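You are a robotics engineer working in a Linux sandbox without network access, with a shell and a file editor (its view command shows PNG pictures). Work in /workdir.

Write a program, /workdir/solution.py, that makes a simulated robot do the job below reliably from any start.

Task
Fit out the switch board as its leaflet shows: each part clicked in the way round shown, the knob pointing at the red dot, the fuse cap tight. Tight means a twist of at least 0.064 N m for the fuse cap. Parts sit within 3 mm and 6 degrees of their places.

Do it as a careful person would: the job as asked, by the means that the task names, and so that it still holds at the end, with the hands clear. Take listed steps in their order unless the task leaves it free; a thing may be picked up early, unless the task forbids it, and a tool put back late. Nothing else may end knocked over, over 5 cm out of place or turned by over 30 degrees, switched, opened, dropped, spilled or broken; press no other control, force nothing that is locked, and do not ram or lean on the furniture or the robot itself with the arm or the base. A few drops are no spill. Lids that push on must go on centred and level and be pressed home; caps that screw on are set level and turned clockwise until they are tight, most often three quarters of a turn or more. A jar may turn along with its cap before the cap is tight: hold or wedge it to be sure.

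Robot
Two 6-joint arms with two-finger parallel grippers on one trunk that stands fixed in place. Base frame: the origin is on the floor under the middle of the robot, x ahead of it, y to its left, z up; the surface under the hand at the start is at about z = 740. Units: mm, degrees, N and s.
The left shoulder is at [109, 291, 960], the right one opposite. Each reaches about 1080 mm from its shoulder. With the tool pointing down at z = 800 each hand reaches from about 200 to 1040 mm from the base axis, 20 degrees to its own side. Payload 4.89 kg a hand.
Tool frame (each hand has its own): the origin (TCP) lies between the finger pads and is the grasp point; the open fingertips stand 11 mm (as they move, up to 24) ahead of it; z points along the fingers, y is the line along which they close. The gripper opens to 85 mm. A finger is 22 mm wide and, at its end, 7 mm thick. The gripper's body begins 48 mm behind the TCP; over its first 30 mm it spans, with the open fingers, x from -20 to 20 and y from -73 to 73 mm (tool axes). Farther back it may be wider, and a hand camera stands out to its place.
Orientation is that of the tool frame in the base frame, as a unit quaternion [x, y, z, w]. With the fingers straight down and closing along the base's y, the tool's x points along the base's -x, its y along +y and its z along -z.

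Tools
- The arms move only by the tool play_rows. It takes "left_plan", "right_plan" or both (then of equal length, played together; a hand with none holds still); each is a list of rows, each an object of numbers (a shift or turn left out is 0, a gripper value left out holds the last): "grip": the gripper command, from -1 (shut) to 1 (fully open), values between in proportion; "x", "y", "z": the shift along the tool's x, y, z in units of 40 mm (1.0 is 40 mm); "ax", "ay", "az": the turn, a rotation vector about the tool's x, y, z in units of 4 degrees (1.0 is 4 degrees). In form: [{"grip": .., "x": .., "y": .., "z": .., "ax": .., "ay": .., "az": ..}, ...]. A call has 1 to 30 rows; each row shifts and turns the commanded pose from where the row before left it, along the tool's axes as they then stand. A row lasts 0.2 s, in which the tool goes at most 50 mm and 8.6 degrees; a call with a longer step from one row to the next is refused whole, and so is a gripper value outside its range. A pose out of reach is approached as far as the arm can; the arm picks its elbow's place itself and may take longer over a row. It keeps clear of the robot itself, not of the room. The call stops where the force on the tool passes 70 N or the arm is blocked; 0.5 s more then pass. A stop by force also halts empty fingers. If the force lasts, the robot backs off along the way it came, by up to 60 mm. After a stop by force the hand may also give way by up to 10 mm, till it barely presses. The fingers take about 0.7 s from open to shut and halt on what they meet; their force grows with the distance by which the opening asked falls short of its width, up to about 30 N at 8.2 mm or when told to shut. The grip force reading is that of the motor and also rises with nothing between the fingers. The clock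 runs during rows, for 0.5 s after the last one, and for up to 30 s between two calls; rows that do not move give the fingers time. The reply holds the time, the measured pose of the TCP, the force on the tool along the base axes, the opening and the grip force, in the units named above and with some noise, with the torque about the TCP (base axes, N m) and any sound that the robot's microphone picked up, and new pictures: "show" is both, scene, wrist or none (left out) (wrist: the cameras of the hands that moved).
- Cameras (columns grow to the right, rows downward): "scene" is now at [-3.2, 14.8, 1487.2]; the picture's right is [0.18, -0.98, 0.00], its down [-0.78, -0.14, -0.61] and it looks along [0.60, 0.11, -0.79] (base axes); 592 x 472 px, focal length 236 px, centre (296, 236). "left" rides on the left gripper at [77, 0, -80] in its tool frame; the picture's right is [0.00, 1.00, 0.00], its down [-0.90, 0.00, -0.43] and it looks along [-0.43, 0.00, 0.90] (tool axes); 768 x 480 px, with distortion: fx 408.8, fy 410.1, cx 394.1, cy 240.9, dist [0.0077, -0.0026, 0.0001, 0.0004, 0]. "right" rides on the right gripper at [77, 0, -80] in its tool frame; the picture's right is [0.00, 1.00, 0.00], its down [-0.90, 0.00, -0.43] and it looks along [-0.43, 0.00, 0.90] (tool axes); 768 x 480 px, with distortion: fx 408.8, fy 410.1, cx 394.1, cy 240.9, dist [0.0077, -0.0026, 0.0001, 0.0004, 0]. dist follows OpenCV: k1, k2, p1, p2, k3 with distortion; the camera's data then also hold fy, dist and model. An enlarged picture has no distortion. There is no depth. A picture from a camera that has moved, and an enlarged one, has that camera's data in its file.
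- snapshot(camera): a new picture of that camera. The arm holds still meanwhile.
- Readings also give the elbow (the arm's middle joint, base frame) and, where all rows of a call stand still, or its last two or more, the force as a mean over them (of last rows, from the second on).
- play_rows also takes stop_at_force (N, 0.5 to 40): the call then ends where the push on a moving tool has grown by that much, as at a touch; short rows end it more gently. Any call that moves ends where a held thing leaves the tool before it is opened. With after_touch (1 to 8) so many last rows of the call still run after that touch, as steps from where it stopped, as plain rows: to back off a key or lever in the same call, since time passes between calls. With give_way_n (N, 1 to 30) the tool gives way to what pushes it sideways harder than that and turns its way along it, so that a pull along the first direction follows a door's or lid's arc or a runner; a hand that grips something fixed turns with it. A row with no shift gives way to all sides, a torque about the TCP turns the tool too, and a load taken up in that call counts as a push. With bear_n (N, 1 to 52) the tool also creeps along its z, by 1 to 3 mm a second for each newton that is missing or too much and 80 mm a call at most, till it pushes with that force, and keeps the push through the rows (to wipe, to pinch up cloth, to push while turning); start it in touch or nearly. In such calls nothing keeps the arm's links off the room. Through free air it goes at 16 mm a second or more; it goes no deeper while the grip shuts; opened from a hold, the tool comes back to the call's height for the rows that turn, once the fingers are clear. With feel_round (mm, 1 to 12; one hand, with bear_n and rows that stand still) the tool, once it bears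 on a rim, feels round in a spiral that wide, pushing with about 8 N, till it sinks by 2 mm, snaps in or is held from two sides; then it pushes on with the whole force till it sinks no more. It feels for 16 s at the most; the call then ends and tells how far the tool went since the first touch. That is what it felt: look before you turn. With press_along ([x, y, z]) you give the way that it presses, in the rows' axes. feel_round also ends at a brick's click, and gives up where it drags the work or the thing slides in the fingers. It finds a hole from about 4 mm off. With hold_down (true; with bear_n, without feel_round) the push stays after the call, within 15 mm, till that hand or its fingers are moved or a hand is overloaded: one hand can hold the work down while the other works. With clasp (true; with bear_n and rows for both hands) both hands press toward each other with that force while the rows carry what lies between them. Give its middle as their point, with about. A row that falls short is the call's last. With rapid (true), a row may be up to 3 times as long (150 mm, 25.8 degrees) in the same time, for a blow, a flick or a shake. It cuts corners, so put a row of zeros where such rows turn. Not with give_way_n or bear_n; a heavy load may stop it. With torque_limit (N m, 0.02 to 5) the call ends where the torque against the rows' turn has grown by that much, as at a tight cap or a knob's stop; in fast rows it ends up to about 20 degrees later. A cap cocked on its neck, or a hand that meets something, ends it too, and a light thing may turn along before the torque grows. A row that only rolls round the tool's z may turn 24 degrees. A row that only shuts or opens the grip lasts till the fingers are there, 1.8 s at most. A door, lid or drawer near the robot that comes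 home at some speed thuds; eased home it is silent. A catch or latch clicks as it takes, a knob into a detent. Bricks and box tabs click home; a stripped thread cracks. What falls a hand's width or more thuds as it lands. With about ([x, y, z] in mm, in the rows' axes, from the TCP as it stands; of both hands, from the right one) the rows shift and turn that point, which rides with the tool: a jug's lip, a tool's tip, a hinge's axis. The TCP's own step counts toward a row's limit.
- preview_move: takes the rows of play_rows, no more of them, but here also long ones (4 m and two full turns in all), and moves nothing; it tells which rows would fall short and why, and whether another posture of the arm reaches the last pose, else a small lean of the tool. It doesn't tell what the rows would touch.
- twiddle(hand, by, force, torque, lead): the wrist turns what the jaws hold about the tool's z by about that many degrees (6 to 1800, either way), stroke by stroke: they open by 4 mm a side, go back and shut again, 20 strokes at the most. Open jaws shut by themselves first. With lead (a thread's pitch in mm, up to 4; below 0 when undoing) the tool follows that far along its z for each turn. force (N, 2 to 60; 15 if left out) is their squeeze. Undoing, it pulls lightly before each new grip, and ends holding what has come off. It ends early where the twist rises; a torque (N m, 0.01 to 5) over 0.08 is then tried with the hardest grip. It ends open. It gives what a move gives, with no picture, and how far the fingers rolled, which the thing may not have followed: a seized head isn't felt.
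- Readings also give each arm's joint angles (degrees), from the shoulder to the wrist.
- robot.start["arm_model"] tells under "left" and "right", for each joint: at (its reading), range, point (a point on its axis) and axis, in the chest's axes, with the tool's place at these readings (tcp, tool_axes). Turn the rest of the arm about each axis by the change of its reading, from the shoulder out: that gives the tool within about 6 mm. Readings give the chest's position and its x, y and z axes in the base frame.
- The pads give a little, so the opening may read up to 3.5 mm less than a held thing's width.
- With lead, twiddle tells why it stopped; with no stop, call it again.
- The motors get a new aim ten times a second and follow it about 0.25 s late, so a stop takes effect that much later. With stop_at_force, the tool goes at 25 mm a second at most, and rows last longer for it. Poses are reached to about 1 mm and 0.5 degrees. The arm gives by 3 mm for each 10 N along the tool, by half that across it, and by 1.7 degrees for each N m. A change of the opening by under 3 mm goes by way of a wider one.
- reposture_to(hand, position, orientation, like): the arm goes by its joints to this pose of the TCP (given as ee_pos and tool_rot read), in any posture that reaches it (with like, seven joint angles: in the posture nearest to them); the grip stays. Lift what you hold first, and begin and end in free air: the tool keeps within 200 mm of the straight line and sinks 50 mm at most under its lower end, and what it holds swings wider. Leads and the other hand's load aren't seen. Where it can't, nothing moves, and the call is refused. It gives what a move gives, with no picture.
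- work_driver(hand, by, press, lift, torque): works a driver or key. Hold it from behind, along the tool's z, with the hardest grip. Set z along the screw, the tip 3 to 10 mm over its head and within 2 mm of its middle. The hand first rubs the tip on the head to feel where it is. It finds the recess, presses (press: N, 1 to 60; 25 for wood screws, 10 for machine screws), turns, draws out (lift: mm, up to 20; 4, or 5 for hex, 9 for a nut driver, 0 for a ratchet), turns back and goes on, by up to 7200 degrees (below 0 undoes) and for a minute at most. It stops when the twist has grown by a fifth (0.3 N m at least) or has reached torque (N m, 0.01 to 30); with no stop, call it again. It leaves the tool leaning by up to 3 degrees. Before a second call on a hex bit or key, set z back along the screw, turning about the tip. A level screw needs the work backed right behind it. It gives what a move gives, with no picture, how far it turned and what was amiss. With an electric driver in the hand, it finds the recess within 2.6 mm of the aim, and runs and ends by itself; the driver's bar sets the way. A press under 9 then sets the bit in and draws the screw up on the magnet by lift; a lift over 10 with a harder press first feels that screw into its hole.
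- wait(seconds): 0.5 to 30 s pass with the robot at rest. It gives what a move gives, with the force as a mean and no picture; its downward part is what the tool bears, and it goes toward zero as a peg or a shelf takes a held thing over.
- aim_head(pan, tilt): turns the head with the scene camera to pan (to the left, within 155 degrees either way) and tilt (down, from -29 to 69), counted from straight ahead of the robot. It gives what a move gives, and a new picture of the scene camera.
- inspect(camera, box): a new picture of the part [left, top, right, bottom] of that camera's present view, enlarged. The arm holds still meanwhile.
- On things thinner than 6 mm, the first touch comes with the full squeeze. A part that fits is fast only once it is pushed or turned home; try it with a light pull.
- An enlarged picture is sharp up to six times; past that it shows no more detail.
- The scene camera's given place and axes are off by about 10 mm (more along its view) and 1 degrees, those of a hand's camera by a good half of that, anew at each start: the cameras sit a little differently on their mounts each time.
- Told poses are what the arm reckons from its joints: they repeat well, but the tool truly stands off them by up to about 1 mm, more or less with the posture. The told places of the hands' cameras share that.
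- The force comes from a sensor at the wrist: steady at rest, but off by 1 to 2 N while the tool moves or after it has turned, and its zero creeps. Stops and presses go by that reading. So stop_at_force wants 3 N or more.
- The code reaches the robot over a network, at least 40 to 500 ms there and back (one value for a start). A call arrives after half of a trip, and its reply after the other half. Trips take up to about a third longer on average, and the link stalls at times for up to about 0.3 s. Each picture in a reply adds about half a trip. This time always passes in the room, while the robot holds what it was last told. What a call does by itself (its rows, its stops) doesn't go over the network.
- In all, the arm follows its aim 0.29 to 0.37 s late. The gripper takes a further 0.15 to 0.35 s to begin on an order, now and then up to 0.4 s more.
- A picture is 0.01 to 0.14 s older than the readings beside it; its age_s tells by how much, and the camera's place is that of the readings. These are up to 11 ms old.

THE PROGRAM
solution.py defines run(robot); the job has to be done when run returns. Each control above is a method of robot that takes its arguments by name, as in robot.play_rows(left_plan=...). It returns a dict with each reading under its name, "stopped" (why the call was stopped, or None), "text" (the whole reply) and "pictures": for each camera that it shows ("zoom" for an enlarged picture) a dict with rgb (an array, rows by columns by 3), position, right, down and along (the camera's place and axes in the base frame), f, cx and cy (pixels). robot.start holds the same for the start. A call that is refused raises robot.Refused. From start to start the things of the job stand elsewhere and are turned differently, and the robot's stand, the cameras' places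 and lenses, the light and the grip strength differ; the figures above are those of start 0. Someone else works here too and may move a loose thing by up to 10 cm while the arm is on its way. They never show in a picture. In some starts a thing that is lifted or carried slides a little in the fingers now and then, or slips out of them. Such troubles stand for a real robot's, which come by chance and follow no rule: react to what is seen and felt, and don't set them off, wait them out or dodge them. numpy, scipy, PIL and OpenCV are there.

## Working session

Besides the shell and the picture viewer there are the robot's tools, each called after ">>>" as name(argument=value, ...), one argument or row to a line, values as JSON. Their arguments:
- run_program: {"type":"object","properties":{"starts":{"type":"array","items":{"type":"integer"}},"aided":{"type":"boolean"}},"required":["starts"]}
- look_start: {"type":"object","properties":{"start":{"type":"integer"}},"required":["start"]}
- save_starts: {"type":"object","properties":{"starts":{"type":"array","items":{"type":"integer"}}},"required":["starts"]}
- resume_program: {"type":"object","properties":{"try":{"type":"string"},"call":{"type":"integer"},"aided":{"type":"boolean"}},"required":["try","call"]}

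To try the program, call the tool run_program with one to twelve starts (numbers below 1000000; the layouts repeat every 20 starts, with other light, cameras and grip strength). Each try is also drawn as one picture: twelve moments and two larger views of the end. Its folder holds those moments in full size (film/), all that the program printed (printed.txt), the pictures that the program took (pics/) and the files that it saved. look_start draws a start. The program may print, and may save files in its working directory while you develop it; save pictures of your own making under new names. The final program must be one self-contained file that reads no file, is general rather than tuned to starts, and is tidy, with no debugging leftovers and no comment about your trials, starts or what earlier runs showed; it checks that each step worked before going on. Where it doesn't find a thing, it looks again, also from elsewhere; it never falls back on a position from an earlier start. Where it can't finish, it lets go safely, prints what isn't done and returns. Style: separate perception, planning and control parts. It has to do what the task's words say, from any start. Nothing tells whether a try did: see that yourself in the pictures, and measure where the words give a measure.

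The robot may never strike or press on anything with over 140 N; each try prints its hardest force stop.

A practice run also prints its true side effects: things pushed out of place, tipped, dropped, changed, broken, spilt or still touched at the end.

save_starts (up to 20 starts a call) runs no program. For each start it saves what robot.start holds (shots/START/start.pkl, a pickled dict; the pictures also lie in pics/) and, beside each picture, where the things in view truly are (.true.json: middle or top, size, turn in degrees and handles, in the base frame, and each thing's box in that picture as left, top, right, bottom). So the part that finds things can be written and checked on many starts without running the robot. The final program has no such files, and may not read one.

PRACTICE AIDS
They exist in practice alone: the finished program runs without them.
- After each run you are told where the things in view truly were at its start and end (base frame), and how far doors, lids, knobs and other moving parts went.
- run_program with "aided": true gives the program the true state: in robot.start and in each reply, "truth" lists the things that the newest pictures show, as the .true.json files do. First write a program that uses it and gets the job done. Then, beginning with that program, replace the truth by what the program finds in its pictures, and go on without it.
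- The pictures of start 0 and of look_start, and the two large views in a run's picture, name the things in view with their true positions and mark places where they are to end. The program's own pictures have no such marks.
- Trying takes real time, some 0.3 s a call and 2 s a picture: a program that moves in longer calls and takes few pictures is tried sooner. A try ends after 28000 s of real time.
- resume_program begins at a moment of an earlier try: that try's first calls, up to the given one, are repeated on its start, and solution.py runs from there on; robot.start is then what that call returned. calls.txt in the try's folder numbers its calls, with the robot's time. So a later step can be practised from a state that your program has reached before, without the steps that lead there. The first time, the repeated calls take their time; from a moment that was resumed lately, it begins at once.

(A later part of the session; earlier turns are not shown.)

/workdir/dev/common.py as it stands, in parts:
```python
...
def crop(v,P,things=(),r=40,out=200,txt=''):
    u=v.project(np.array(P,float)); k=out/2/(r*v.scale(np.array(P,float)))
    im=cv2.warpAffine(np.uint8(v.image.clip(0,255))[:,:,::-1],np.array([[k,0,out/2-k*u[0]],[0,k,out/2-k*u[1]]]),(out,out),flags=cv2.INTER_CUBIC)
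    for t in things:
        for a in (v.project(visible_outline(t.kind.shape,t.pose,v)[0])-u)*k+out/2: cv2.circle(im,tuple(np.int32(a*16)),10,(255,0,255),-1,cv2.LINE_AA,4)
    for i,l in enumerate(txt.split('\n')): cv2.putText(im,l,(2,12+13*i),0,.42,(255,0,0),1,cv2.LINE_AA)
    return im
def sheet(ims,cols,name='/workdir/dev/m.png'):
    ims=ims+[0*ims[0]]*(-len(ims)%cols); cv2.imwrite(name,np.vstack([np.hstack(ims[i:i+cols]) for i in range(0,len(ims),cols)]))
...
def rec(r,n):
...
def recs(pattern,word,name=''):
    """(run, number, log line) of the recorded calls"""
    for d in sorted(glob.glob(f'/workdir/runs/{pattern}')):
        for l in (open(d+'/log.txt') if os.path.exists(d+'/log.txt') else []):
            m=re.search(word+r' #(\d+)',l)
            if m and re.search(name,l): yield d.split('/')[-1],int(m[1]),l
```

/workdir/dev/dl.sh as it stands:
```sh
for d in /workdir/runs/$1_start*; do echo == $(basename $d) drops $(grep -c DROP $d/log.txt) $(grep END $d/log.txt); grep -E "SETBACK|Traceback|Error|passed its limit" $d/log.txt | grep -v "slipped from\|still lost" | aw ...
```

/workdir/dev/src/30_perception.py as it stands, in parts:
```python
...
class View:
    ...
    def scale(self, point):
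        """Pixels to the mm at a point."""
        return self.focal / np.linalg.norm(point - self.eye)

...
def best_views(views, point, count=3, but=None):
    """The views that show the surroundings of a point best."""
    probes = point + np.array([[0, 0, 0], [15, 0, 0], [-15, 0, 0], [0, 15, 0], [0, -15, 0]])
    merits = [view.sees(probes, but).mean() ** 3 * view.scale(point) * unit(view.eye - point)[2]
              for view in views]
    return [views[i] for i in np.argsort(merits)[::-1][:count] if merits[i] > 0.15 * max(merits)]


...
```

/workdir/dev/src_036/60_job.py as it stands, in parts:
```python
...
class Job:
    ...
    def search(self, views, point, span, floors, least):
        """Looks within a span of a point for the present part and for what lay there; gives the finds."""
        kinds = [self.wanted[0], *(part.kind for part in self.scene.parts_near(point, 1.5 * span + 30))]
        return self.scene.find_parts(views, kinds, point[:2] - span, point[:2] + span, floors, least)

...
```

>>> run_program(
  starts=[40,41,42,43,44,45],
  aided=true,
)

```text
start 40: the program ran to its end; ended at 1862 s after 752 calls; force stops 0; side effects: none; picture: runs/038_start40/film.png
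truly, at the start (base frame, mm): mounting panel middle [549.0, 69.0, 768.0], turned 174.0 degrees; white fuse middle [533.0, -225.0, 760.0], turned -90.0 degrees; light switch middle [569.0, 417.0, 762.0], turned -11.0 degrees; light switch middle [540.0, 313.0, 762.0], turned -90.0 degrees; light switch middle [735.0, 386.0, 762.0], turned 146.0 degrees; light switch middle [710.0, 238.0, 762.0], turned 107.0 degrees; fan regulator middle [425.0, 458.0, 760.0], turned 179.0 degrees; fuse holder middle [593.0, 253.0, 763.0], turned -78.0 degrees; indicator lamp middle [402.0, 224.0, 757.0], turned 73.0 degrees; power switch middle [600.0, 309.0, 762.0], turned -15.0 degrees; socket module middle [717.0, 489.0, 756.0], turned -84.0 degrees; blank module middle [383.0, 313.0, 756.0], turned 165.0 degrees; fuse cap middle [530.0, -336.0, 753.0], turned -171.0 degrees; face plate middle [706.0, -277.0, 760.0], turned -84.0 degrees; regulator knob middle [428.0, -148.0, 747.0], turned -143.0 degrees; white parts tray middle [628.0, 340.0, 747.0], turned -90.0 degrees
truly, at the end (base frame, mm): mounting panel middle [613.0, 58.0, 768.0], turned 178.0 degrees; light switch middle [601.0, 23.0, 793.0], turned 178.0 degrees; light switch middle [646.0, 22.0, 793.0], turned 178.0 degrees; light switch middle [623.0, 22.0, 793.0], turned 178.0 degrees; light switch middle [668.0, 21.0, 793.0], turned 178.0 degrees; fan regulator middle [567.0, 25.0, 795.0], turned 178.0 degrees; fuse holder middle [670.0, 91.0, 794.0], turned 178.0 degrees; indicator lamp middle [648.0, 92.0, 792.0], turned -2.0 degrees; power switch middle [626.0, 93.0, 793.0], turned 178.0 degrees; socket module middle [592.0, 94.0, 791.0], turned 178.0 degrees; blank module middle [558.0, 95.0, 791.0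], turned 178.0 degrees; fuse cap middle [670.0, 91.0, 816.0], turned 9.0 degrees; face plate middle [613.0, 58.0, 801.0], turned -2.0 degrees; regulator knob middle [567.0, 25.0, 815.0], turned 178.0 degrees; green duster middle [548.0, 604.0, 753.0], its own corners [[502.0, 544.0, 746.0], [515.0, 552.0, 753.0], [489.0, 569.0, 747.0], [545.0, 537.0, 753.0]], 29% lying open; yellow cloth middle [568.0, -502.0, 759.0], its own corners [[665.0, -576.0, 741.0], [621.0, -481.0, 741.0], [455.0, -411.0, 741.0], [594.0, -498.0, 787.0]], 27% lying open
All parts are fitted, the fuse cap is tight and the knob points at the red dot.

start 41: the program ran to its end; ended at 2306 s after 853 calls; force stops 0; side effects: none; picture: runs/038_start41/film.png
truly, at the start (base frame, mm): mounting panel middle [677.0, 6.0, 768.0], turned -93.0 degrees; white fuse middle [583.0, -275.0, 760.0], turned -90.0 degrees; light switch middle [395.0, 264.0, 758.0], turned -169.0 degrees; light switch middle [590.0, 263.0, 762.0], turned -90.0 degrees; light switch middle [674.0, 317.0, 762.0], turned -90.0 degrees; light switch middle [661.0, 217.0, 762.0], turned -19.0 degrees; fan regulator middle [791.0, 377.0, 764.0], turned -7.0 degrees; fuse holder middle [509.0, 139.0, 759.0], turned -76.0 degrees; indicator lamp middle [612.0, 445.0, 757.0], turned -98.0 degrees; power switch middle [739.0, 302.0, 762.0], turned 100.0 degrees; socket module middle [584.0, 349.0, 760.0], turned 71.0 degrees; blank module middle [461.0, 268.0, 756.0], turned 67.0 degrees; fuse cap middle [564.0, -310.0, 753.0], turned -166.0 degrees; face plate middle [718.0, -275.0, 760.0], turned -90.0 degrees; regulator knob middle [446.0, -124.0, 747.0], turned 41.0 degrees; white parts tray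 middle [678.0, -275.0, 749.0], turned -90.0 degrees
truly, at the end (base frame, mm): mounting panel middle [677.0, 6.0, 768.0], turned -93.0 degrees; light switch middle [712.0, -8.0, 793.0], turned -94.0 degrees; light switch middle [714.0, 37.0, 793.0], turned -93.0 degrees; light switch middle [713.0, 15.0, 793.0], turned -93.0 degrees; light switch middle [716.0, 60.0, 793.0], turned -93.0 degrees; fan regulator middle [710.0, -41.0, 795.0], turned -93.0 degrees; fuse holder middle [645.0, 64.0, 794.0], turned -93.0 degrees; indicator lamp middle [645.0, 41.0, 792.0], turned -93.0 degrees; power switch middle [643.0, 19.0, 793.0], turned -93.0 degrees; socket module middle [641.0, -15.0, 791.0], turned -94.0 degrees; blank module middle [639.0, -49.0, 791.0], turned 87.0 degrees; fuse cap middle [645.0, 64.0, 816.0], turned 138.0 degrees; face plate middle [677.0, 6.0, 801.0], turned -93.0 degrees; regulator knob middle [710.0, -41.0, 815.0], turned -93.0 degrees; green duster middle [598.0, 554.0, 753.0], its own corners [[552.0, 494.0, 746.0], [565.0, 502.0, 753.0], [539.0, 519.0, 747.0], [595.0, 487.0, 753.0]], 29% lying open; yellow cloth middle [618.0, -552.0, 759.0], its own corners [[715.0, -626.0, 741.0], [671.0, -531.0, 741.0], [505.0, -461.0, 741.0], [644.0, -548.0, 787.0]], 27% lying open
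All parts are fitted, the fuse cap is tight and the knob points at the red dot.

start 42: the program ran to its end; ended at 2059 s after 672 calls; force stops 0; side effects: none; picture: runs/038_start42/film.png
truly, at the start (base frame, mm): mounting panel middle [629.0, 22.0, 768.0], turned -178.0 degrees; white fuse middle [520.0, -230.0, 760.0], turned -91.0 degrees; light switch middle [421.0, 457.0, 758.0], turned -70.0 degrees; light switch middle [557.0, 311.0, 762.0], turned -90.0 degrees; light switch middle [647.0, 366.0, 762.0], turned -20.0 degrees; light switch middle [624.0, 260.0, 762.0], turned -90.0 degrees; fan regulator middle [516.0, 494.0, 760.0], turned -70.0 degrees; fuse holder middle [359.0, 233.0, 759.0], turned 102.0 degrees; indicator lamp middle [641.0, 527.0, 757.0], turned -82.0 degrees; power switch middle [624.0, 313.0, 762.0], turned -90.0 degrees; socket module middle [707.0, 177.0, 756.0], turned 19.0 degrees; blank module middle [558.0, 176.0, 756.0], turned -65.0 degrees; fuse cap middle [501.0, -268.0, 753.0], turned 158.0 degrees; face plate middle [697.0, -295.0, 760.0], turned 2.0 degrees; regulator knob middle [505.0, -135.0, 751.0], turned -17.0 degrees; white parts tray middle [628.0, 340.0, 747.0], turned -90.0 degrees
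truly, at the end (base frame, mm): mounting panel middle [629.0, 22.0, 768.0], turned -178.0 degrees; white fuse middle [632.0, -37.0, 810.0], turned -38.0 degrees; light switch middle [619.0, -14.0, 793.0], turned -178.0 degrees; light switch middle [664.0, -12.0, 793.0], turned -179.0 degrees; light switch middle [642.0, -13.0, 793.0], turned -178.0 degrees; light switch middle [686.0, -11.0, 793.0], turned -178.0 degrees; fan regulator middle [585.0, -15.0, 795.0], turned -178.0 degrees; fuse holder middle [684.0, 59.0, 794.0], turned -178.0 degrees; indicator lamp middle [662.0, 58.0, 792.0], turned 2.0 degrees; power switch middle [639.0, 57.0, 793.0], turned -178.0 degrees; socket module middle [605.0, 56.0, 791.0], turned -178.0 degrees; blank module middle [572.0, 54.0, 791.0], turned 2.0 degrees; fuse cap middle [604.0, -139.0, 753.0], turned -84.0 degrees; face plate middle [629.0, 22.0, 801.0], turned 2.0 degrees; regulator knob middle [585.0, -15.0, 815.0], turned -178.0 degrees; green duster middle [548.0, 604.0, 753.0], its own corners [[502.0, 544.0, 746.0], [515.0, 552.0, 753.0], [489.0, 569.0, 747.0], [545.0, 537.0, 753.0]], 29% lying open
All parts are fitted, the fuse cap is tight and the knob points at the red dot.

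start 43: the program ran to its end; ended at 1129 s after 501 calls; force stops 0; side effects: none; picture: runs/038_start43/film.png
truly, at the start (base frame, mm): mounting panel middle [705.0, 11.0, 768.0], turned -90.0 degrees; white fuse middle [579.0, -285.0, 760.0], turned -84.0 degrees; light switch middle [654.0, 447.0, 758.0], turned 135.0 degrees; light switch middle [571.0, 260.0, 762.0], turned -76.0 degrees; light switch middle [674.0, 317.0, 762.0], turned -90.0 degrees; light switch middle [668.0, 193.0, 762.0], turned -112.0 degrees; fan regulator middle [918.0, 296.0, 760.0], turned -49.0 degrees; fuse holder middle [574.0, 325.0, 763.0], turned -173.0 degrees; indicator lamp middle [411.0, 366.0, 757.0], turned -163.0 degrees; power switch middle [684.0, 243.0, 762.0], turned 114.0 degrees; socket module middle [551.0, -38.0, 756.0], turned 74.0 degrees; blank module middle [511.0, 269.0, 756.0], turned -4.0 degrees; fuse cap middle [552.0, -340.0, 753.0], turned 53.0 degrees; face plate middle [743.0, -327.0, 760.0], turned 160.0 degrees; regulator knob middle [483.0, -237.0, 747.0], turned -54.0 degrees; white parts tray middle [678.0, 290.0, 747.0], turned -90.0 degrees
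truly, at the end (base frame, mm): mounting panel middle [705.0, 11.0, 768.0], turned -90.0 degrees; light switch middle [740.0, 0.0, 793.0], turned -90.0 degrees; light switch middle [740.0, 45.0, 793.0], turned -90.0 degrees; light switch middle [740.0, 23.0, 793.0], turned -90.0 degrees; light switch middle [740.0, 68.0, 793.0], turned -90.0 degrees; fan regulator middle [740.0, -33.0, 795.0], turned -90.0 degrees; fuse holder middle [669.0, 67.0, 794.0], turned -90.0 degrees; indicator lamp middle [670.0, 45.0, 792.0], turned -90.0 degrees; power switch middle [670.0, 22.0, 793.0], turned -90.0 degrees; socket module middle [670.0, -11.0, 791.0], turned -90.0 degrees; blank module middle [670.0, -45.0, 791.0], turned -89.0 degrees; fuse cap middle [669.0, 67.0, 817.0], turned -146.0 degrees; face plate middle [705.0, 11.0, 801.0], turned 90.0 degrees; regulator knob middle [740.0, -33.0, 815.0], turned -90.0 degrees; green duster middle [598.0, 554.0, 753.0], its own corners [[552.0, 494.0, 746.0], [565.0, 502.0, 753.0], [539.0, 519.0, 747.0], [595.0, 487.0, 753.0]], 29% lying open; yellow cloth middle [618.0, -552.0, 759.0], its own corners [[715.0, -626.0, 741.0], [671.0, -531.0, 741.0], [505.0, -461.0, 741.0], [644.0, -548.0, 787.0]], 27% lying open
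All parts are fitted, the fuse cap is tight and the knob points at the red dot.

start 44: the program ran to its end; ended at 1485 s after 602 calls; force stops 0; side effects: none; picture: runs/038_start44/film.png
truly, at the start (base frame, mm): mounting panel middle [764.0, -45.0, 768.0], turned -85.0 degrees; white fuse middle [633.0, -325.0, 760.0], turned -90.0 degrees; light switch middle [604.0, 314.0, 762.0], turned -5.0 degrees; light switch middle [530.0, 220.0, 758.0], turned -82.0 degrees; light switch middle [724.0, 267.0, 762.0], turned -90.0 degrees; light switch middle [705.0, 159.0, 762.0], turned -108.0 degrees; fan regulator middle [526.0, 124.0, 760.0], turned 79.0 degrees; fuse holder middle [820.0, 150.0, 763.0], turned 112.0 degrees; indicator lamp middle [919.0, 215.0, 757.0], turned 51.0 degrees; power switch middle [748.0, 222.0, 762.0], turned -78.0 degrees; socket module middle [591.0, 55.0, 756.0], turned -76.0 degrees; blank module middle [637.0, 202.0, 760.0], turned 74.0 degrees; fuse cap middle [544.0, -431.0, 749.0], turned -92.0 degrees; face plate middle [768.0, -325.0, 760.0], turned -90.0 degrees; regulator knob middle [539.0, -186.0, 747.0], turned -100.0 degrees; white parts tray middle [728.0, 240.0, 747.0], turned -90.0 degrees
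truly, at the end (base frame, mm): mounting panel middle [764.0, -46.0, 768.0], turned -86.0 degrees; light switch middle [800.0, -54.0, 793.0], turned -86.0 degrees; light switch middle [799.0, -32.0, 793.0], turned -85.0 degrees; light switch middle [797.0, -9.0, 793.0], turned -85.0 degrees; light switch middle [795.0, 13.0, 793.0], turned -85.0 degrees; fan regulator middle [803.0, -88.0, 795.0], turned -86.0 degrees; fuse holder middle [725.0, 8.0, 794.0], turned -86.0 degrees; indicator lamp middle [726.0, -15.0, 792.0], turned 95.0 degrees; power switch middle [729.0, -37.0, 793.0], turned -86.0 degrees; socket module middle [731.0, -71.0, 791.0], turned -85.0 degrees; blank module middle [734.0, -104.0, 791.0], turned 95.0 degrees; fuse cap middle [725.0, 8.0, 816.0], turned 78.0 degrees; face plate middle [764.0, -46.0, 801.0], turned -85.0 degrees; regulator knob middle [803.0, -88.0, 815.0], turned -85.0 degrees; yellow cloth middle [668.0, -602.0, 759.0], its own corners [[765.0, -676.0, 741.0], [721.0, -581.0, 741.0], [555.0, -511.0, 741.0], [694.0, -598.0, 787.0]], 27% lying open; green duster middle [648.0, 504.0, 753.0], its own corners [[602.0, 444.0, 746.0], [615.0, 452.0, 753.0], [589.0, 469.0, 747.0], [645.0, 437.0, 753.0]], 29% lying open
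All parts are fitted, the fuse cap is tight and the knob points at the red dot.

start 45: the program ran to its end; ended at 1111 s after 485 calls; force stops 0; side effects: none; picture: runs/038_start45/film.png
truly, at the start (base frame, mm): mounting panel middle [694.0, 26.0, 768.0], turned -179.0 degrees; white fuse middle [583.0, -275.0, 760.0], turned -90.0 degrees; light switch middle [606.0, 358.0, 762.0], turned 107.0 degrees; light switch middle [590.0, 263.0, 762.0], turned -90.0 degrees; light switch middle [670.0, 281.0, 762.0], turned 98.0 degrees; light switch middle [713.0, 201.0, 762.0], turned 47.0 degrees; fan regulator middle [899.0, 289.0, 760.0], turned 16.0 degrees; fuse holder middle [457.0, 354.0, 759.0], turned 157.0 degrees; indicator lamp middle [522.0, 471.0, 757.0], turned -163.0 degrees; power switch middle [784.0, 263.0, 762.0], turned 145.0 degrees; socket module middle [481.0, 174.0, 756.0], turned -68.0 degrees; blank module middle [687.0, 343.0, 760.0], turned 25.0 degrees; fuse cap middle [477.0, -282.0, 749.0], turned 24.0 degrees; face plate middle [716.0, -301.0, 760.0], turned -111.0 degrees; regulator knob middle [541.0, -118.0, 747.0], turned -5.0 degrees; white parts tray middle [678.0, -275.0, 749.0], turned -90.0 degrees
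truly, at the end (base frame, mm): mounting panel middle [694.0, 26.0, 768.0], turned -179.0 degrees; light switch middle [683.0, -9.0, 793.0], turned -179.0 degrees; light switch middle [706.0, -9.0, 793.0], turned -179.0 degrees; light switch middle [728.0, -8.0, 793.0], turned -179.0 degrees; light switch middle [751.0, -8.0, 793.0], turned -179.0 degrees; fan regulator middle [650.0, -10.0, 795.0], turned -179.0 degrees; fuse holder middle [749.0, 62.0, 794.0], turned -179.0 degrees; indicator lamp middle [727.0, 62.0, 792.0], turned -178.0 degrees; power switch middle [704.0, 61.0, 793.0], turned -179.0 degrees; socket module middle [671.0, 61.0, 791.0], turned -179.0 degrees; blank module middle [637.0, 59.0, 791.0], turned 1.0 degrees; face plate middle [694.0, 26.0, 801.0], turned -179.0 degrees; regulator knob middle [650.0, -10.0, 815.0], turned -179.0 degrees; green duster middle [598.0, 554.0, 753.0], its own corners [[552.0, 494.0, 746.0], [565.0, 502.0, 753.0], [539.0, 519.0, 747.0], [595.0, 487.0, 753.0]], 29% lying open; yellow cloth middle [619.0, -551.0, 759.0], its own corners [[715.0, -625.0, 741.0], [671.0, -531.0, 741.0], [505.0, -461.0, 741.0], [644.0, -547.0, 787.0]], 27% lying open
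All parts are fitted, the fuse cap is tight and the knob points at the red dot.
```

```bash
cd /workdir; cp dev/final_036.py solution.py; bash dev/dl.sh 038
```

```text
== 038_start40 drops 7 752 1861.8 END 14 12 0 cpu 612
49   the mounting panel is not to be seen
321   the fuse is not where it was seen [ 528.4 -225.1 760. ]
330   the fuse is not where it was seen [ 528.4 -225.1 760. ]
339   the fuse is not where it was seen [ 528.4 -225.1 760. ]
372   no fuse is to be found
372   GAVE UP no fuse is to be found
== 038_start41 drops 8 853 2306.0 END 14 12 0 cpu 634
310   the fingers cannot get at the fuse [844.6 109.4 743.1]
348   no fuse is to be found
525   the fuse is not where it was seen [ 584.1 -274.5 760. ]
534   the fuse is not where it was seen [ 584.1 -274.5 760. ]
543   the fuse is not where it was seen [ 584.1 -274.5 760. ]
586   no fuse is to be found
586   GAVE UP no fuse is to be found
== 038_start42 drops 5 672 2058.3 END 14 12 0 cpu 955
293   the fuse is not where it was seen [ 518.4 -230.1 759.9]
302   the fuse is not where it was seen [ 518.4 -230.1 759.9]
351   the fuse is not where it was seen [ 518.4 -230.1 759.9]
381   no fuse is to be found
381   GAVE UP no fuse is to be found
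464   the fingers shut to 0.0 mm on the fuse cap
== 038_start43 drops 5 501 1128.9 END 14 12 0 cpu 269
53   the light switch is not where it was seen [668.6 192.8 762. ]
325   no fuse is to be found
364   the fuse is not where it was seen [ 579.1 -286.3 760. ]
377   the fingers cannot get at the fuse [ 593.2 -181. 747.2]
377   GAVE UP the fingers cannot get at the fuse
== 038_start44 drops 8 602 1485.4 END 14 13 1 cpu 305
286   the fuse is not where it was seen [ 631.4 -323.6 760. ]
366   no fuse is to be found
408   no fuse is to be found
408   GAVE UP no fuse is to be found
== 038_start45 drops 7 485 1111.2 END 14 12 0 cpu 273
300   no fuse is to be found
309   the fingers cannot get at the fuse [ 858.6 -115.2 743.2]
324   the fingers cannot get at the fuse [ 858.6 -116.5 743.1]
324   GAVE UP the fingers cannot get at the fuse
```

```bash
cd /workdir && for s in 40 41 42 43 44 45; do echo == $s; awk '/>> fit_part \( fuse\)/{p=1} /fit_part \( fuse cap\)/{p=0} p' runs/038_start$s/log.txt | grep -E "DROP|SETBACK|find_parts|heard" | sed -E 's/ +/ /g; s/<(fuse cap|regulator knob)[^>]*>//g; s/\(.white fuse., //; s/ y[-0-9.]+ t/ t/g; s/\.[0-9]( |\]|,|\))/\1/g; s/<fuse //g' | cut -c1-170; done
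```

```text
== 40
 305 552 DROP 2 19
 306 555 SETBACK the fuse slipped from the grip [ 543. -202 798]
 313 569 find_parts #46 -> (  [ 510 -238 760] t90 s0.33>) TRUE {('fuse holder', (671, 91, 794), 178, 0), ('fuse cap', (530, -336, 753), -171, 0), (540, -182, 747), -2, 90
 319 596 find_parts #47 -> ([ 528 -225 744. ] t0 s0.55>) TRUE {('fuse holder', (671, 91, 794), 178, 0), ('fuse cap', (530, -336, 753), -171, 0), (540, -182, 747), -2, 90)
 321 602 SETBACK the fuse is not where it was seen [ 528 -225 760. ]
 328 616 find_parts #49 -> (  [ 528 -225 744. ] t0 s0.55>) TRUE {('fuse holder', (671, 91, 794), 178, 0), ('fuse cap', (530, -336, 753), -171, 0), (540, -182, 747), -2, 9
 330 622 SETBACK the fuse is not where it was seen [ 528 -225 760. ]
 337 635 find_parts #51 -> (  [ 528 -225 744. ] t0 s0.55>) TRUE {('fuse holder', (671, 91, 794), 178, 0), ('fuse cap', (530, -336, 753), -171, 0), (540, -182, 747), -2, 9
 339 642 SETBACK the fuse is not where it was seen [ 528 -225 760. ]
 346 655 find_parts #53 -> (  [ 528 -225 744. ] t0 s0.55>) TRUE {('fuse holder', (671, 91, 794), 178, 0), ('fuse cap', (530, -336, 753), -171, 0), (540, -182, 747), -2, 9
 367 683 find_parts #54 -> (  [ 353. -243 740. ] t0 s0.31>) TRUE {('fuse holder', (671, 91, 794), 178, 0), ('fuse cap', (530, -336, 753), -171, 0), (540, -182, 747), -2, 
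 372 725 find_parts #55 -> () TRUE {('fuse holder', (671, 91, 794), 178, 0), ('fuse cap', (530, -336, 753), -171, 0), (540, -182, 747), -2, 90)} cpu2.5
 372 725 SETBACK no fuse is to be found
 372 725 SETBACK GAVE UP no fuse is to be found
== 41
 256 534 DROP 6 19
 257 537 SETBACK the fuse slipped from the grip [616 -92 829]
 264 552 find_parts #44 -> () TRUE {(615, -97, 776), -86, 0), ('fuse holder', (645, 64, 794), -93, 0), ('fuse cap', (564, -310, 753), -166, 0)} cpu5.6
 270 573 find_parts #46 -> ([616. -96 760. ] t0 s0.52>) TRUE {(615, -97, 776), -86, 0), ('fuse holder', (645, 64, 794), -93, 0), ('fuse cap', (564, -310, 753), -166, 0)} 
 276 600 find_parts #47 -> () TRUE {(615, -97, 776), -86, 0), ('fuse holder', (645, 64, 794), -93, 0), ('fuse cap', (564, -310, 753), -166, 0)} 
 297 630 find_parts #48 -> (  [844 125 743] t90 s0.55> [615 -96 760. ] t0 s0.45> [628 -31 810] t90 s0.40>) TRUE {(615, -97, 776), -86, 0), ('fuse holder', (645, 64, 794),
 303 672 find_parts #49 -> () TRUE {(615, -97, 776), -86, 0), ('fuse holder', (645, 64, 794), -93, 0), ('fuse cap', (564, -310, 753), -166, 0)} cpu6.3
 310 696 find_parts #50 -> () TRUE {(615, -97, 776), -86, 0), ('fuse holder', (645, 64, 794), -93, 0), ('fuse cap', (564, -310, 753), -166, 0)} cpu1.8
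 310 696 SETBACK the fingers cannot get at the fuse [844 109 743]
 317 718 find_parts #52 -> ([861. 39 740. ] t0 s0.48>) TRUE {(615, -97, 776), -86, 0), ('fuse holder', (645, 64, 794), -93, 0), ('fuse cap', (564, -310, 753), -166, 0)} c
 321 737 find_parts #53 -> () TRUE {(615, -97, 776), -86, 0), ('fuse holder', (645, 64, 794), -93, 0), ('fuse cap', (564, -310, 753), -166, 0)} cpu2.2
 343 776 find_parts #54 -> (  [ 855 -170 743] t90 s0.50>) TRUE {(615, -97, 776), -86, 0), ('fuse holder', (645, 64, 794), -93, 0), ('fuse cap', (564, -310, 753), -166, 0)
 348 817 find_parts #55 -> () TRUE {(615, -97, 776), -86, 0), ('fuse holder', (645, 64, 794), -93, 0), ('fuse cap', (564, -310, 753), -166, 0)} cpu2.0
 348 817 SETBACK no fuse is to be found
 355 833 find_parts #57 -> () TRUE {(615, -97, 776), -86, 0), ('fuse holder', (645, 64, 794), -93, 0), ('fuse cap', (564, -310, 753), -166, 0)} cpu8.7
 376 873 find_parts #58 -> (  [615 -96 760. ] t0 s0.58>) TRUE {(615, -97, 776), -86, 0), ('fuse holder', (645, 64, 794), -93, 0), ('fuse cap', (564, -310, 753), -166, 0)}
 383 908 DROP 3 14
 384 911 SETBACK the fuse slipped from the grip [623 -57 813]
 391 927 find_parts #62 -> () TRUE {(630, -12, 810), -6, 90), ('fuse cap', (564, -310, 753), -166, 0), ('fuse holder', (645, 64, 794), -93, 0)} cpu5.3
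 397 947 find_parts #64 -> ([628 -27 810] t90 s0.51> [622 -26 807. ] t0 s0.35> [647 54 807. ] t0 s0.35>) TRUE {(630, -12, 810), -6, 90), ('fuse cap', (564, -310, 753), -1
 403 972 find_parts #65 -> ([628 -27 810] t90 s0.44>) TRUE {(630, -12, 810), -6, 90), ('fuse cap', (564, -310, 753), -166, 0), ('fuse holder', (645, 64, 794), -93, 0)} cp
 409 992 find_parts #66 -> () TRUE {(630, -12, 810), -6, 90), ('fuse cap', (564, -310, 753), -166, 0), ('fuse holder', (645, 64, 794), -93, 0)} cpu6.5
 425 1085 find_parts #68 -> ([496 -49 743] t90 s0.47>) TRUE {('fuse cap', (564, -310, 753), -166, 0), ('fuse holder', (645, 64, 794), -93, 0), (505, -36, 743), -30, 90)} 
 441 1134 find_parts #70 -> () TRUE {('fuse cap', (564, -310, 753), -166, 0), ('fuse holder', (645, 64, 794), -93, 0), (445, 24, 743), -30, 90)} 
 462 1164 find_parts #71 -> ( [437. 10 743] t90 s0.66> ) TRUE {('fuse cap', (564, -310, 753), -166, 0), ('fuse holder', (645, 64, 794), -93, 0), (445, 24, 743), -30, 90)}
 468 1185 find_parts #72 -> ([436 9 743] t90 s0.52>) TRUE {('fuse cap', (564, -310, 753), -166, 0), ('fuse holder', (645, 64, 794), -93, 0), (445, 24, 743), -30, 90)} cpu
 484 1236 find_parts #74 -> ([497 -30 743] t90 s0.53>) TRUE {('fuse holder', (645, 64, 794), -93, 0), (506, -16, 743), -30, 90), ('fuse cap', (564, -310, 753), -166, 0)} 
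 500 1286 find_parts #76 -> () TRUE {('fuse cap', (564, -310, 753), -166, 0), (426, 3, 743), -30, 90), ('fuse holder', (645, 64, 794), -93, 0)} 
 522 1320 find_parts #77 -> (  [ 584 -274 744. ] t0 s0.55>) TRUE {('fuse cap', (564, -310, 753), -166, 0), (426, 3, 743), -30, 90), ('fuse holder', (645, 64, 794), -93, 0
 525 1357 SETBACK the fuse is not where it was seen [ 584 -274 760. ]
 532 1371 find_parts #79 -> (  [ 584 -274 744. ] t0 s0.55>) TRUE {('fuse cap', (564, -310, 753), -166, 0), (426, 3, 743), -30, 90), ('fuse holder', (645, 64, 794), -93, 0
 534 1376 SETBACK the fuse is not where it was seen [ 584 -274 760. ]
 541 1391 find_parts #81 -> (  [ 584 -274 744. ] t0 s0.55>) TRUE {('fuse cap', (564, -310, 753), -166, 0), (426, 3, 743), -30, 90), ('fuse holder', (645, 64, 794), -93, 0
 543 1396 SETBACK the fuse is not where it was seen [ 584 -274 760. ]
 550 1411 find_parts #83 -> (  [ 546 -267 744. ] t0 s0.40>) TRUE {('fuse cap', (564, -310, 753), -166, 0), (426, 3, 743), -30, 90), ('fuse holder', (645, 64, 794), -93, 0
 556 1430 find_parts #84 -> ( [ 584 -274 744. ] t0 s0.55>) TRUE {('fuse cap', (564, -310, 753), -166, 0), (426, 3, 743), -30, 90), ('fuse holder', (645, 64, 794), -93, 0)
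 577 1466 find_parts #85 -> (  [ 575 -256 760] t90 s0.43> [ 591 -267 757. ] t0 s0.30> [ 868 -167 740. ] t0 s0.30>) TRUE {('fuse cap', (564, -310, 753), -166, 0), (426, 3,
 580 1503 find_parts #86 -> () TRUE {('fuse cap', (564, -310, 753), -166, 0), (426, 3, 743), -30, 90), ('fuse holder', (645, 64, 794), -93, 0)} 
 586 1517 find_parts #87 -> ( [ 584 -274 744. ] t0 s0.55>) TRUE {('fuse cap', (564, -310, 753), -166, 0), (426, 3, 743), -30, 90), ('fuse holder', (645, 64, 794), -93, 0)
 586 1517 SETBACK no fuse is to be found
 586 1517 SETBACK GAVE UP no fuse is to be found
== 42
 257 538 DROP 7 19
 258 542 SETBACK the fuse slipped from the grip [624 -43 832]
 265 554 find_parts #44 -> () TRUE {('fuse holder', (684, 59, 794), -178, 0), (632, -37, 810), -38, 85), ('fuse cap', (501, -268, 753), 158, 0)} cpu6.6
 271 576 find_parts #46 -> ( [624 -51 808] t90 s0.32>) TRUE {('fuse holder', (684, 59, 794), -178, 0), (632, -37, 810), -38, 85), ('fuse cap', (501, -268, 753), 158, 0)} 
 277 604 find_parts #47 -> () TRUE {('fuse holder', (684, 59, 794), -178, 0), (632, -37, 810), -38, 85), ('fuse cap', (501, -268, 753), 158, 0)} cpu3.6
 284 625 find_parts #48 -> () TRUE {('fuse holder', (684, 59, 794), -178, 0), (632, -37, 810), -38, 85), ('fuse cap', (501, -268, 753), 158, 0)} 
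 291 642 find_parts #49 -> ( [ 518 -230 743] t0 s0.55>) TRUE {('fuse holder', (684, 59, 794), -178, 0), (632, -37, 810), -38, 85), ('fuse cap', (501, -268, 753), 158, 0)}
 293 647 SETBACK the fuse is not where it was seen [ 518 -230 759]
 300 662 find_parts #52 -> (  [ 518 -230 743] t0 s0.55>) TRUE {('fuse holder', (684, 59, 794), -178, 0), (632, -37, 810), -38, 85), ('fuse cap', (501, -268, 753), 158, 0)
 302 674 SETBACK the fuse is not where it was seen [ 518 -230 759]
 309 689 find_parts #55 -> ( ) TRUE {('fuse holder', (684, 59, 794), -178, 0), (632, -37, 810), -38, 85), ('fuse cap', (501, -268, 753), 158, 0)} cpu6.7
 330 724 find_parts #56 -> (  [605 40 822] t16 s0.59> [ 518 -230 757. ] t0 s0.48> [631 -26 809] t90 s0.33> [662 74 810] t90 s0.31>) TRUE {('fuse holder', (684, 59, 794), 
 336 767 find_parts #57 -> () TRUE {('fuse holder', (684, 59, 794), -178, 0), (632, -37, 810), -38, 85), ('fuse cap', (501, -268, 753), 158, 0)} cpu7.0
 342 789 find_parts #58 -> () TRUE {('fuse holder', (684, 59, 794), -178, 0), (632, -37, 810), -38, 85), ('fuse cap', (501, -268, 753), 158, 0)} cpu6.9
 349 812 find_parts #59 -> ( [ 518 -230 743] t0 s0.55>) TRUE {('fuse holder', (684, 59, 794), -178, 0), (632, -37, 810), -38, 85), ('fuse cap', (501, -268, 753), 158, 0)}
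 351 823 SETBACK the fuse is not where it was seen [ 518 -230 759]
 358 838 find_parts #62 -> ( ) TRUE {('fuse holder', (684, 59, 794), -178, 0), (632, -37, 810), -38, 85), ('fuse cap', (501, -268, 753), 158, 0)} cpu5.8
 379 873 find_parts #63 -> (  [811. 211 740. ] t0 s0.30>) TRUE {('fuse holder', (684, 59, 794), -178, 0), (632, -37, 810), -38, 85), ('fuse cap', (501, -268, 753), 158, 0
 381 906 find_parts #64 -> () TRUE {('fuse holder', (684, 59, 794), -178, 0), (632, -37, 810), -38, 85), ('fuse cap', (501, -268, 753), 158, 0)} cpu1.1
 381 906 SETBACK no fuse is to be found
 381 906 SETBACK GAVE UP no fuse is to be found
== 43
 275 528 DROP 5 20
 276 532 ! play_rows ['heard: thud']
 276 532 SETBACK the fuse slipped from the grip [ 610 -161 823]
 283 543 find_parts #48 -> ( [653 -24 810] t90 s0.34>) TRUE {(594, -180, 747), -50, 90), ('fuse holder', (669, 67, 794), -90, 0), ('fuse cap', (552, -340, 753), 53, 0)} c
 289 565 find_parts #49 -> () TRUE {(594, -180, 747), -50, 90), ('fuse holder', (669, 67, 794), -90, 0), ('fuse cap', (552, -340, 753), 53, 0)} cpu7.0
 310 596 find_parts #50 -> (  [731 39 812] t90 s0.35> [674 -15 807. ] t0 s0.32> [ 870. -128 740. ] t0 s0.31>) TRUE {(594, -180, 747), -50, 90), ('fuse holder', (669, 67, 
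 316 638 find_parts #51 -> () TRUE {(594, -180, 747), -50, 90), ('fuse holder', (669, 67, 794), -90, 0), ('fuse cap', (552, -340, 753), 53, 0)} cpu7.0
 322 658 find_parts #52 -> () TRUE {(594, -180, 747), -50, 90), ('fuse holder', (669, 67, 794), -90, 0), ('fuse cap', (552, -340, 753), 53, 0)} cpu7.0
 325 674 find_parts #53 -> () TRUE {(594, -180, 747), -50, 90), ('fuse holder', (669, 67, 794), -90, 0), ('fuse cap', (552, -340, 753), 53, 0)} 
 325 674 SETBACK no fuse is to be found
 332 686 find_parts #55 -> () TRUE {(594, -180, 747), -50, 90), ('fuse holder', (669, 67, 794), -90, 0), ('fuse cap', (552, -340, 753), 53, 0)} cpu7.8
 353 720 find_parts #56 -> (  [ 579 -286 744. ] t0 s0.55>) TRUE {(594, -180, 747), -50, 90), ('fuse holder', (669, 67, 794), -90, 0), ('fuse cap', (552, -340, 753), 53, 0
 362 768 find_parts #58 -> ( [ 579 -286 744. ] t0 s0.55>) TRUE {(594, -180, 747), -50, 90), ('fuse holder', (669, 67, 794), -90, 0), ('fuse cap', (552, -340, 753), 53, 0)
 364 777 SETBACK the fuse is not where it was seen [ 579 -286 760. ]
 371 790 find_parts #60 -> (  [ 583 -189 744. ] t0 s0.33>) TRUE {(594, -180, 747), -50, 90), ('fuse holder', (669, 67, 794), -90, 0), ('fuse cap', (552, -340, 753), 53, 0
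 377 809 find_parts #61 -> ([ 580 -191 747] t90 s0.47>) TRUE {(594, -180, 747), -50, 90), ('fuse holder', (669, 67, 794), -90, 0), ('fuse cap', (552, -340, 753), 53, 0)} 
 377 809 SETBACK the fingers cannot get at the fuse [ 593 -181. 747]
 377 809 SETBACK GAVE UP the fingers cannot get at the fuse
== 44
 258 534 DROP 4 19
 259 537 ! play_rows ['heard: thud']
 259 537 SETBACK the fuse slipped from the grip [ 660 -226 819]
 266 552 find_parts #43 -> ( [737 -74 820] t25 s0.57> [ 662 -212 744. ] t0 s0.41> [ 625 -315 757. ] t0 s0.34> [718. -88 810] t90 s0.32>) TRUE {('fuse cap', (544, -431, 74
 272 580 find_parts #44 -> () TRUE {('fuse cap', (544, -431, 749), -92, 0), (663, -213, 760), -97, 0), ('fuse holder', (725, 8, 794), -85, 0)} cpu6.9
 278 602 find_parts #45 -> () TRUE {('fuse cap', (544, -431, 749), -92, 0), (663, -213, 760), -97, 0), ('fuse holder', (725, 8, 794), -85, 0)} cpu1.5
 284 617 find_parts #46 -> ([ 631 -323 744. ] t0 s0.55>) TRUE {('fuse cap', (544, -431, 749), -92, 0), (663, -213, 760), -97, 0), ('fuse holder', (725, 8, 794), -85, 0)} 
 286 626 SETBACK the fuse is not where it was seen [ 631 -323 760. ]
 293 642 find_parts #48 -> ( [ 662 -212 744. ] t0 s0.59>  [ 618 -340 747] t90 s0.31>) TRUE {('fuse cap', (544, -431, 749), -92, 0), (663, -213, 760), -97, 0), ('fuse hold
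 299 654 DROP 1 17
 300 657 SETBACK the fuse slipped from the grip [ 663. -212 783]
 307 672 find_parts #51 -> ( [ 661 -212 744. ] t0 s0.58>) TRUE {('fuse cap', (544, -431, 749), -92, 0), (662, -213, 760), -105, 0), ('fuse holder', (725, 8, 794), -85, 0)
 313 688 DROP 7 17
 314 692 SETBACK the fuse slipped from the grip [ 692 -103 814]
 321 707 find_parts #55 -> () TRUE {(622, -56, 743), 170, 90), ('fuse cap', (544, -431, 749), -92, 0), ('fuse holder', (725, 8, 794), -85, 0)} cpu4.8
 327 727 find_parts #57 -> ( [713 -3. 807. ] t0 s0.40> [705 -15 810] t90 s0.36> [ 814 -115. 810] t90 s0.33> [702 14 809] t90 s0.31>) TRUE {(622, -56, 743), 170, 90), ('fu
 333 753 find_parts #58 -> () TRUE {(622, -56, 743), 170, 90), ('fuse cap', (544, -431, 749), -92, 0), ('fuse holder', (725, 8, 794), -85, 0)} cpu5.9
 339 774 find_parts #59 -> () TRUE {(622, -56, 743), 170, 90), ('fuse cap', (544, -431, 749), -92, 0), ('fuse holder', (725, 8, 794), -85, 0)} cpu5.8
 360 809 find_parts #60 -> (  [619 -71. 743] t90 s0.61>) TRUE {(622, -56, 743), 170, 90), ('fuse cap', (544, -431, 749), -92, 0), ('fuse holder', (725, 8, 794), -85, 0)} 
 366 830 find_parts #61 -> () TRUE {(622, -56, 743), 170, 90), ('fuse cap', (544, -431, 749), -92, 0), ('fuse holder', (725, 8, 794), -85, 0)} 
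 366 830 SETBACK no fuse is to be found
 373 846 find_parts #63 -> ( [648 69 759. ] t0 s0.31>) TRUE {(622, -56, 743), 170, 90), ('fuse cap', (544, -431, 749), -92, 0), ('fuse holder', (725, 8, 794), -85, 0)} cp
 379 871 find_parts #64 -> () TRUE {(622, -56, 743), 170, 90), ('fuse cap', (544, -431, 749), -92, 0), ('fuse holder', (725, 8, 794), -85, 0)} 
 401 905 find_parts #65 -> (  [ 792 -107. 809] t90 s0.42>) TRUE {(622, -56, 743), 170, 90), ('fuse cap', (544, -431, 749), -92, 0), ('fuse holder', (725, 8, 794), -85, 0)
 408 951 find_parts #66 -> () TRUE {(622, -56, 743), 170, 90), ('fuse cap', (544, -431, 749), -92, 0), ('fuse holder', (725, 8, 794), -85, 0)} cpu4.6
 408 951 SETBACK no fuse is to be found
 408 951 SETBACK GAVE UP no fuse is to be found
== 45
 256 473 DROP 5 20
 257 476 ! play_rows ['heard: thud']
 257 476 SETBACK the fuse slipped from the grip [ 642 -153 824]
 264 487 find_parts #43 -> ( [ 744. -151 747] t90 s0.47> [660 -28 809] t90 s0.37> [ 769 -153 744. ] t0 s0.34>) TRUE {(654, -117, 743), 164, 90), ('fuse cap', (477, -282, 
 270 509 find_parts #44 -> () TRUE {(654, -117, 743), 164, 90), ('fuse cap', (477, -282, 749), 24, 0), ('fuse holder', (749, 63, 794), -179, 0)} cpu7.3
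 276 530 find_parts #45 -> () TRUE {(654, -117, 743), 164, 90), ('fuse cap', (477, -282, 749), 24, 0), ('fuse holder', (749, 63, 794), -179, 0)} 
 297 556 find_parts #46 -> (  [ 870 -136 740. ] t0 s0.34>) TRUE {(654, -117, 743), 164, 90), ('fuse cap', (477, -282, 749), 24, 0), ('fuse holder', (749, 63, 794), -179, 
 300 590 find_parts #47 -> () TRUE {(654, -117, 743), 164, 90), ('fuse cap', (477, -282, 749), 24, 0), ('fuse holder', (749, 63, 794), -179, 0)} cpu1.1
 300 590 SETBACK no fuse is to be found
 307 603 find_parts #49 -> ([ 871 -127 740. ] t0 s0.31>) TRUE {(654, -117, 743), 164, 90), ('fuse cap', (477, -282, 749), 24, 0), ('fuse holder', (749, 63, 794), -179, 0)
 309 613 find_parts #50 -> ([858. -99 743] t90 s0.46>) TRUE {(654, -117, 743), 164, 90), ('fuse cap', (477, -282, 749), 24, 0), ('fuse holder', (749, 63, 794), -179, 0)} 
 309 613 SETBACK the fingers cannot get at the fuse [ 858 -115 743]
 316 632 find_parts #52 -> ([ 871 -127 740. ] t0 s0.35> [794 13. 806. ] t0 s0.31>) TRUE {(654, -117, 743), 164, 90), ('fuse cap', (477, -282, 749), 24, 0), ('fuse holder'
 322 653 find_parts #53 -> () TRUE {(654, -117, 743), 164, 90), ('fuse cap', (477, -282, 749), 24, 0), ('fuse holder', (749, 63, 794), -179, 0)} cpu7.0
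 324 663 find_parts #54 -> ([ 858 -100 743] t90 s0.45>) TRUE {(654, -117, 743), 164, 90), ('fuse cap', (477, -282, 749), 24, 0), ('fuse holder', (749, 63, 794), -179, 0)}
 324 663 SETBACK the fingers cannot get at the fuse [ 858 -116 743]
 324 663 SETBACK GAVE UP the fingers cannot get at the fuse
```

```bash
cd /workdir && cat > dev/fz.py <<'E'
exec(open('/workdir/dev/common.py').read())
def fuse_cases(pattern):
    """recorded searches for the fuse with its true pose"""
    out=[]
    for r,n,l in recs(pattern,'find_parts'):
        m=re.search(r"\('white fuse', \((.*?)\), ([-0-9.]+), ([-0-9.]+)\)",l)
        if m: out.append((r,n,np.array(eval(m[1])),float(m[2]),float(m[3])))
    return out
E
cat > dev/t55.py <<'E'
exec(open('/workdir/dev/fz.py').read())
C={(r[-2:],n):(r,n,P,y,t) for r,n,P,y,t in fuse_cases('038_*')}
ims=[]
for key in [('40',46),('40',47),('41',44),('41',47),('41',62),('41',65),('41',76),('41',72),('42',44),('42',47),('43',48),('43',61),('44',43),('44',61),('45',43),('45',46)]:
    r,n,P,y,t=C[key]; a=rec(r,n); vs=a[1]
    for v in vs: v.covers=[]
    vs=(best_views(vs,P)+vs)[:3]
    ims+=[crop(v,P,[],35,200,f'{key} {v.scale(P):.1f}') for v in vs]
sheet(ims,6)
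E
python3 dev/t55.py
```

```text
(no output)
```

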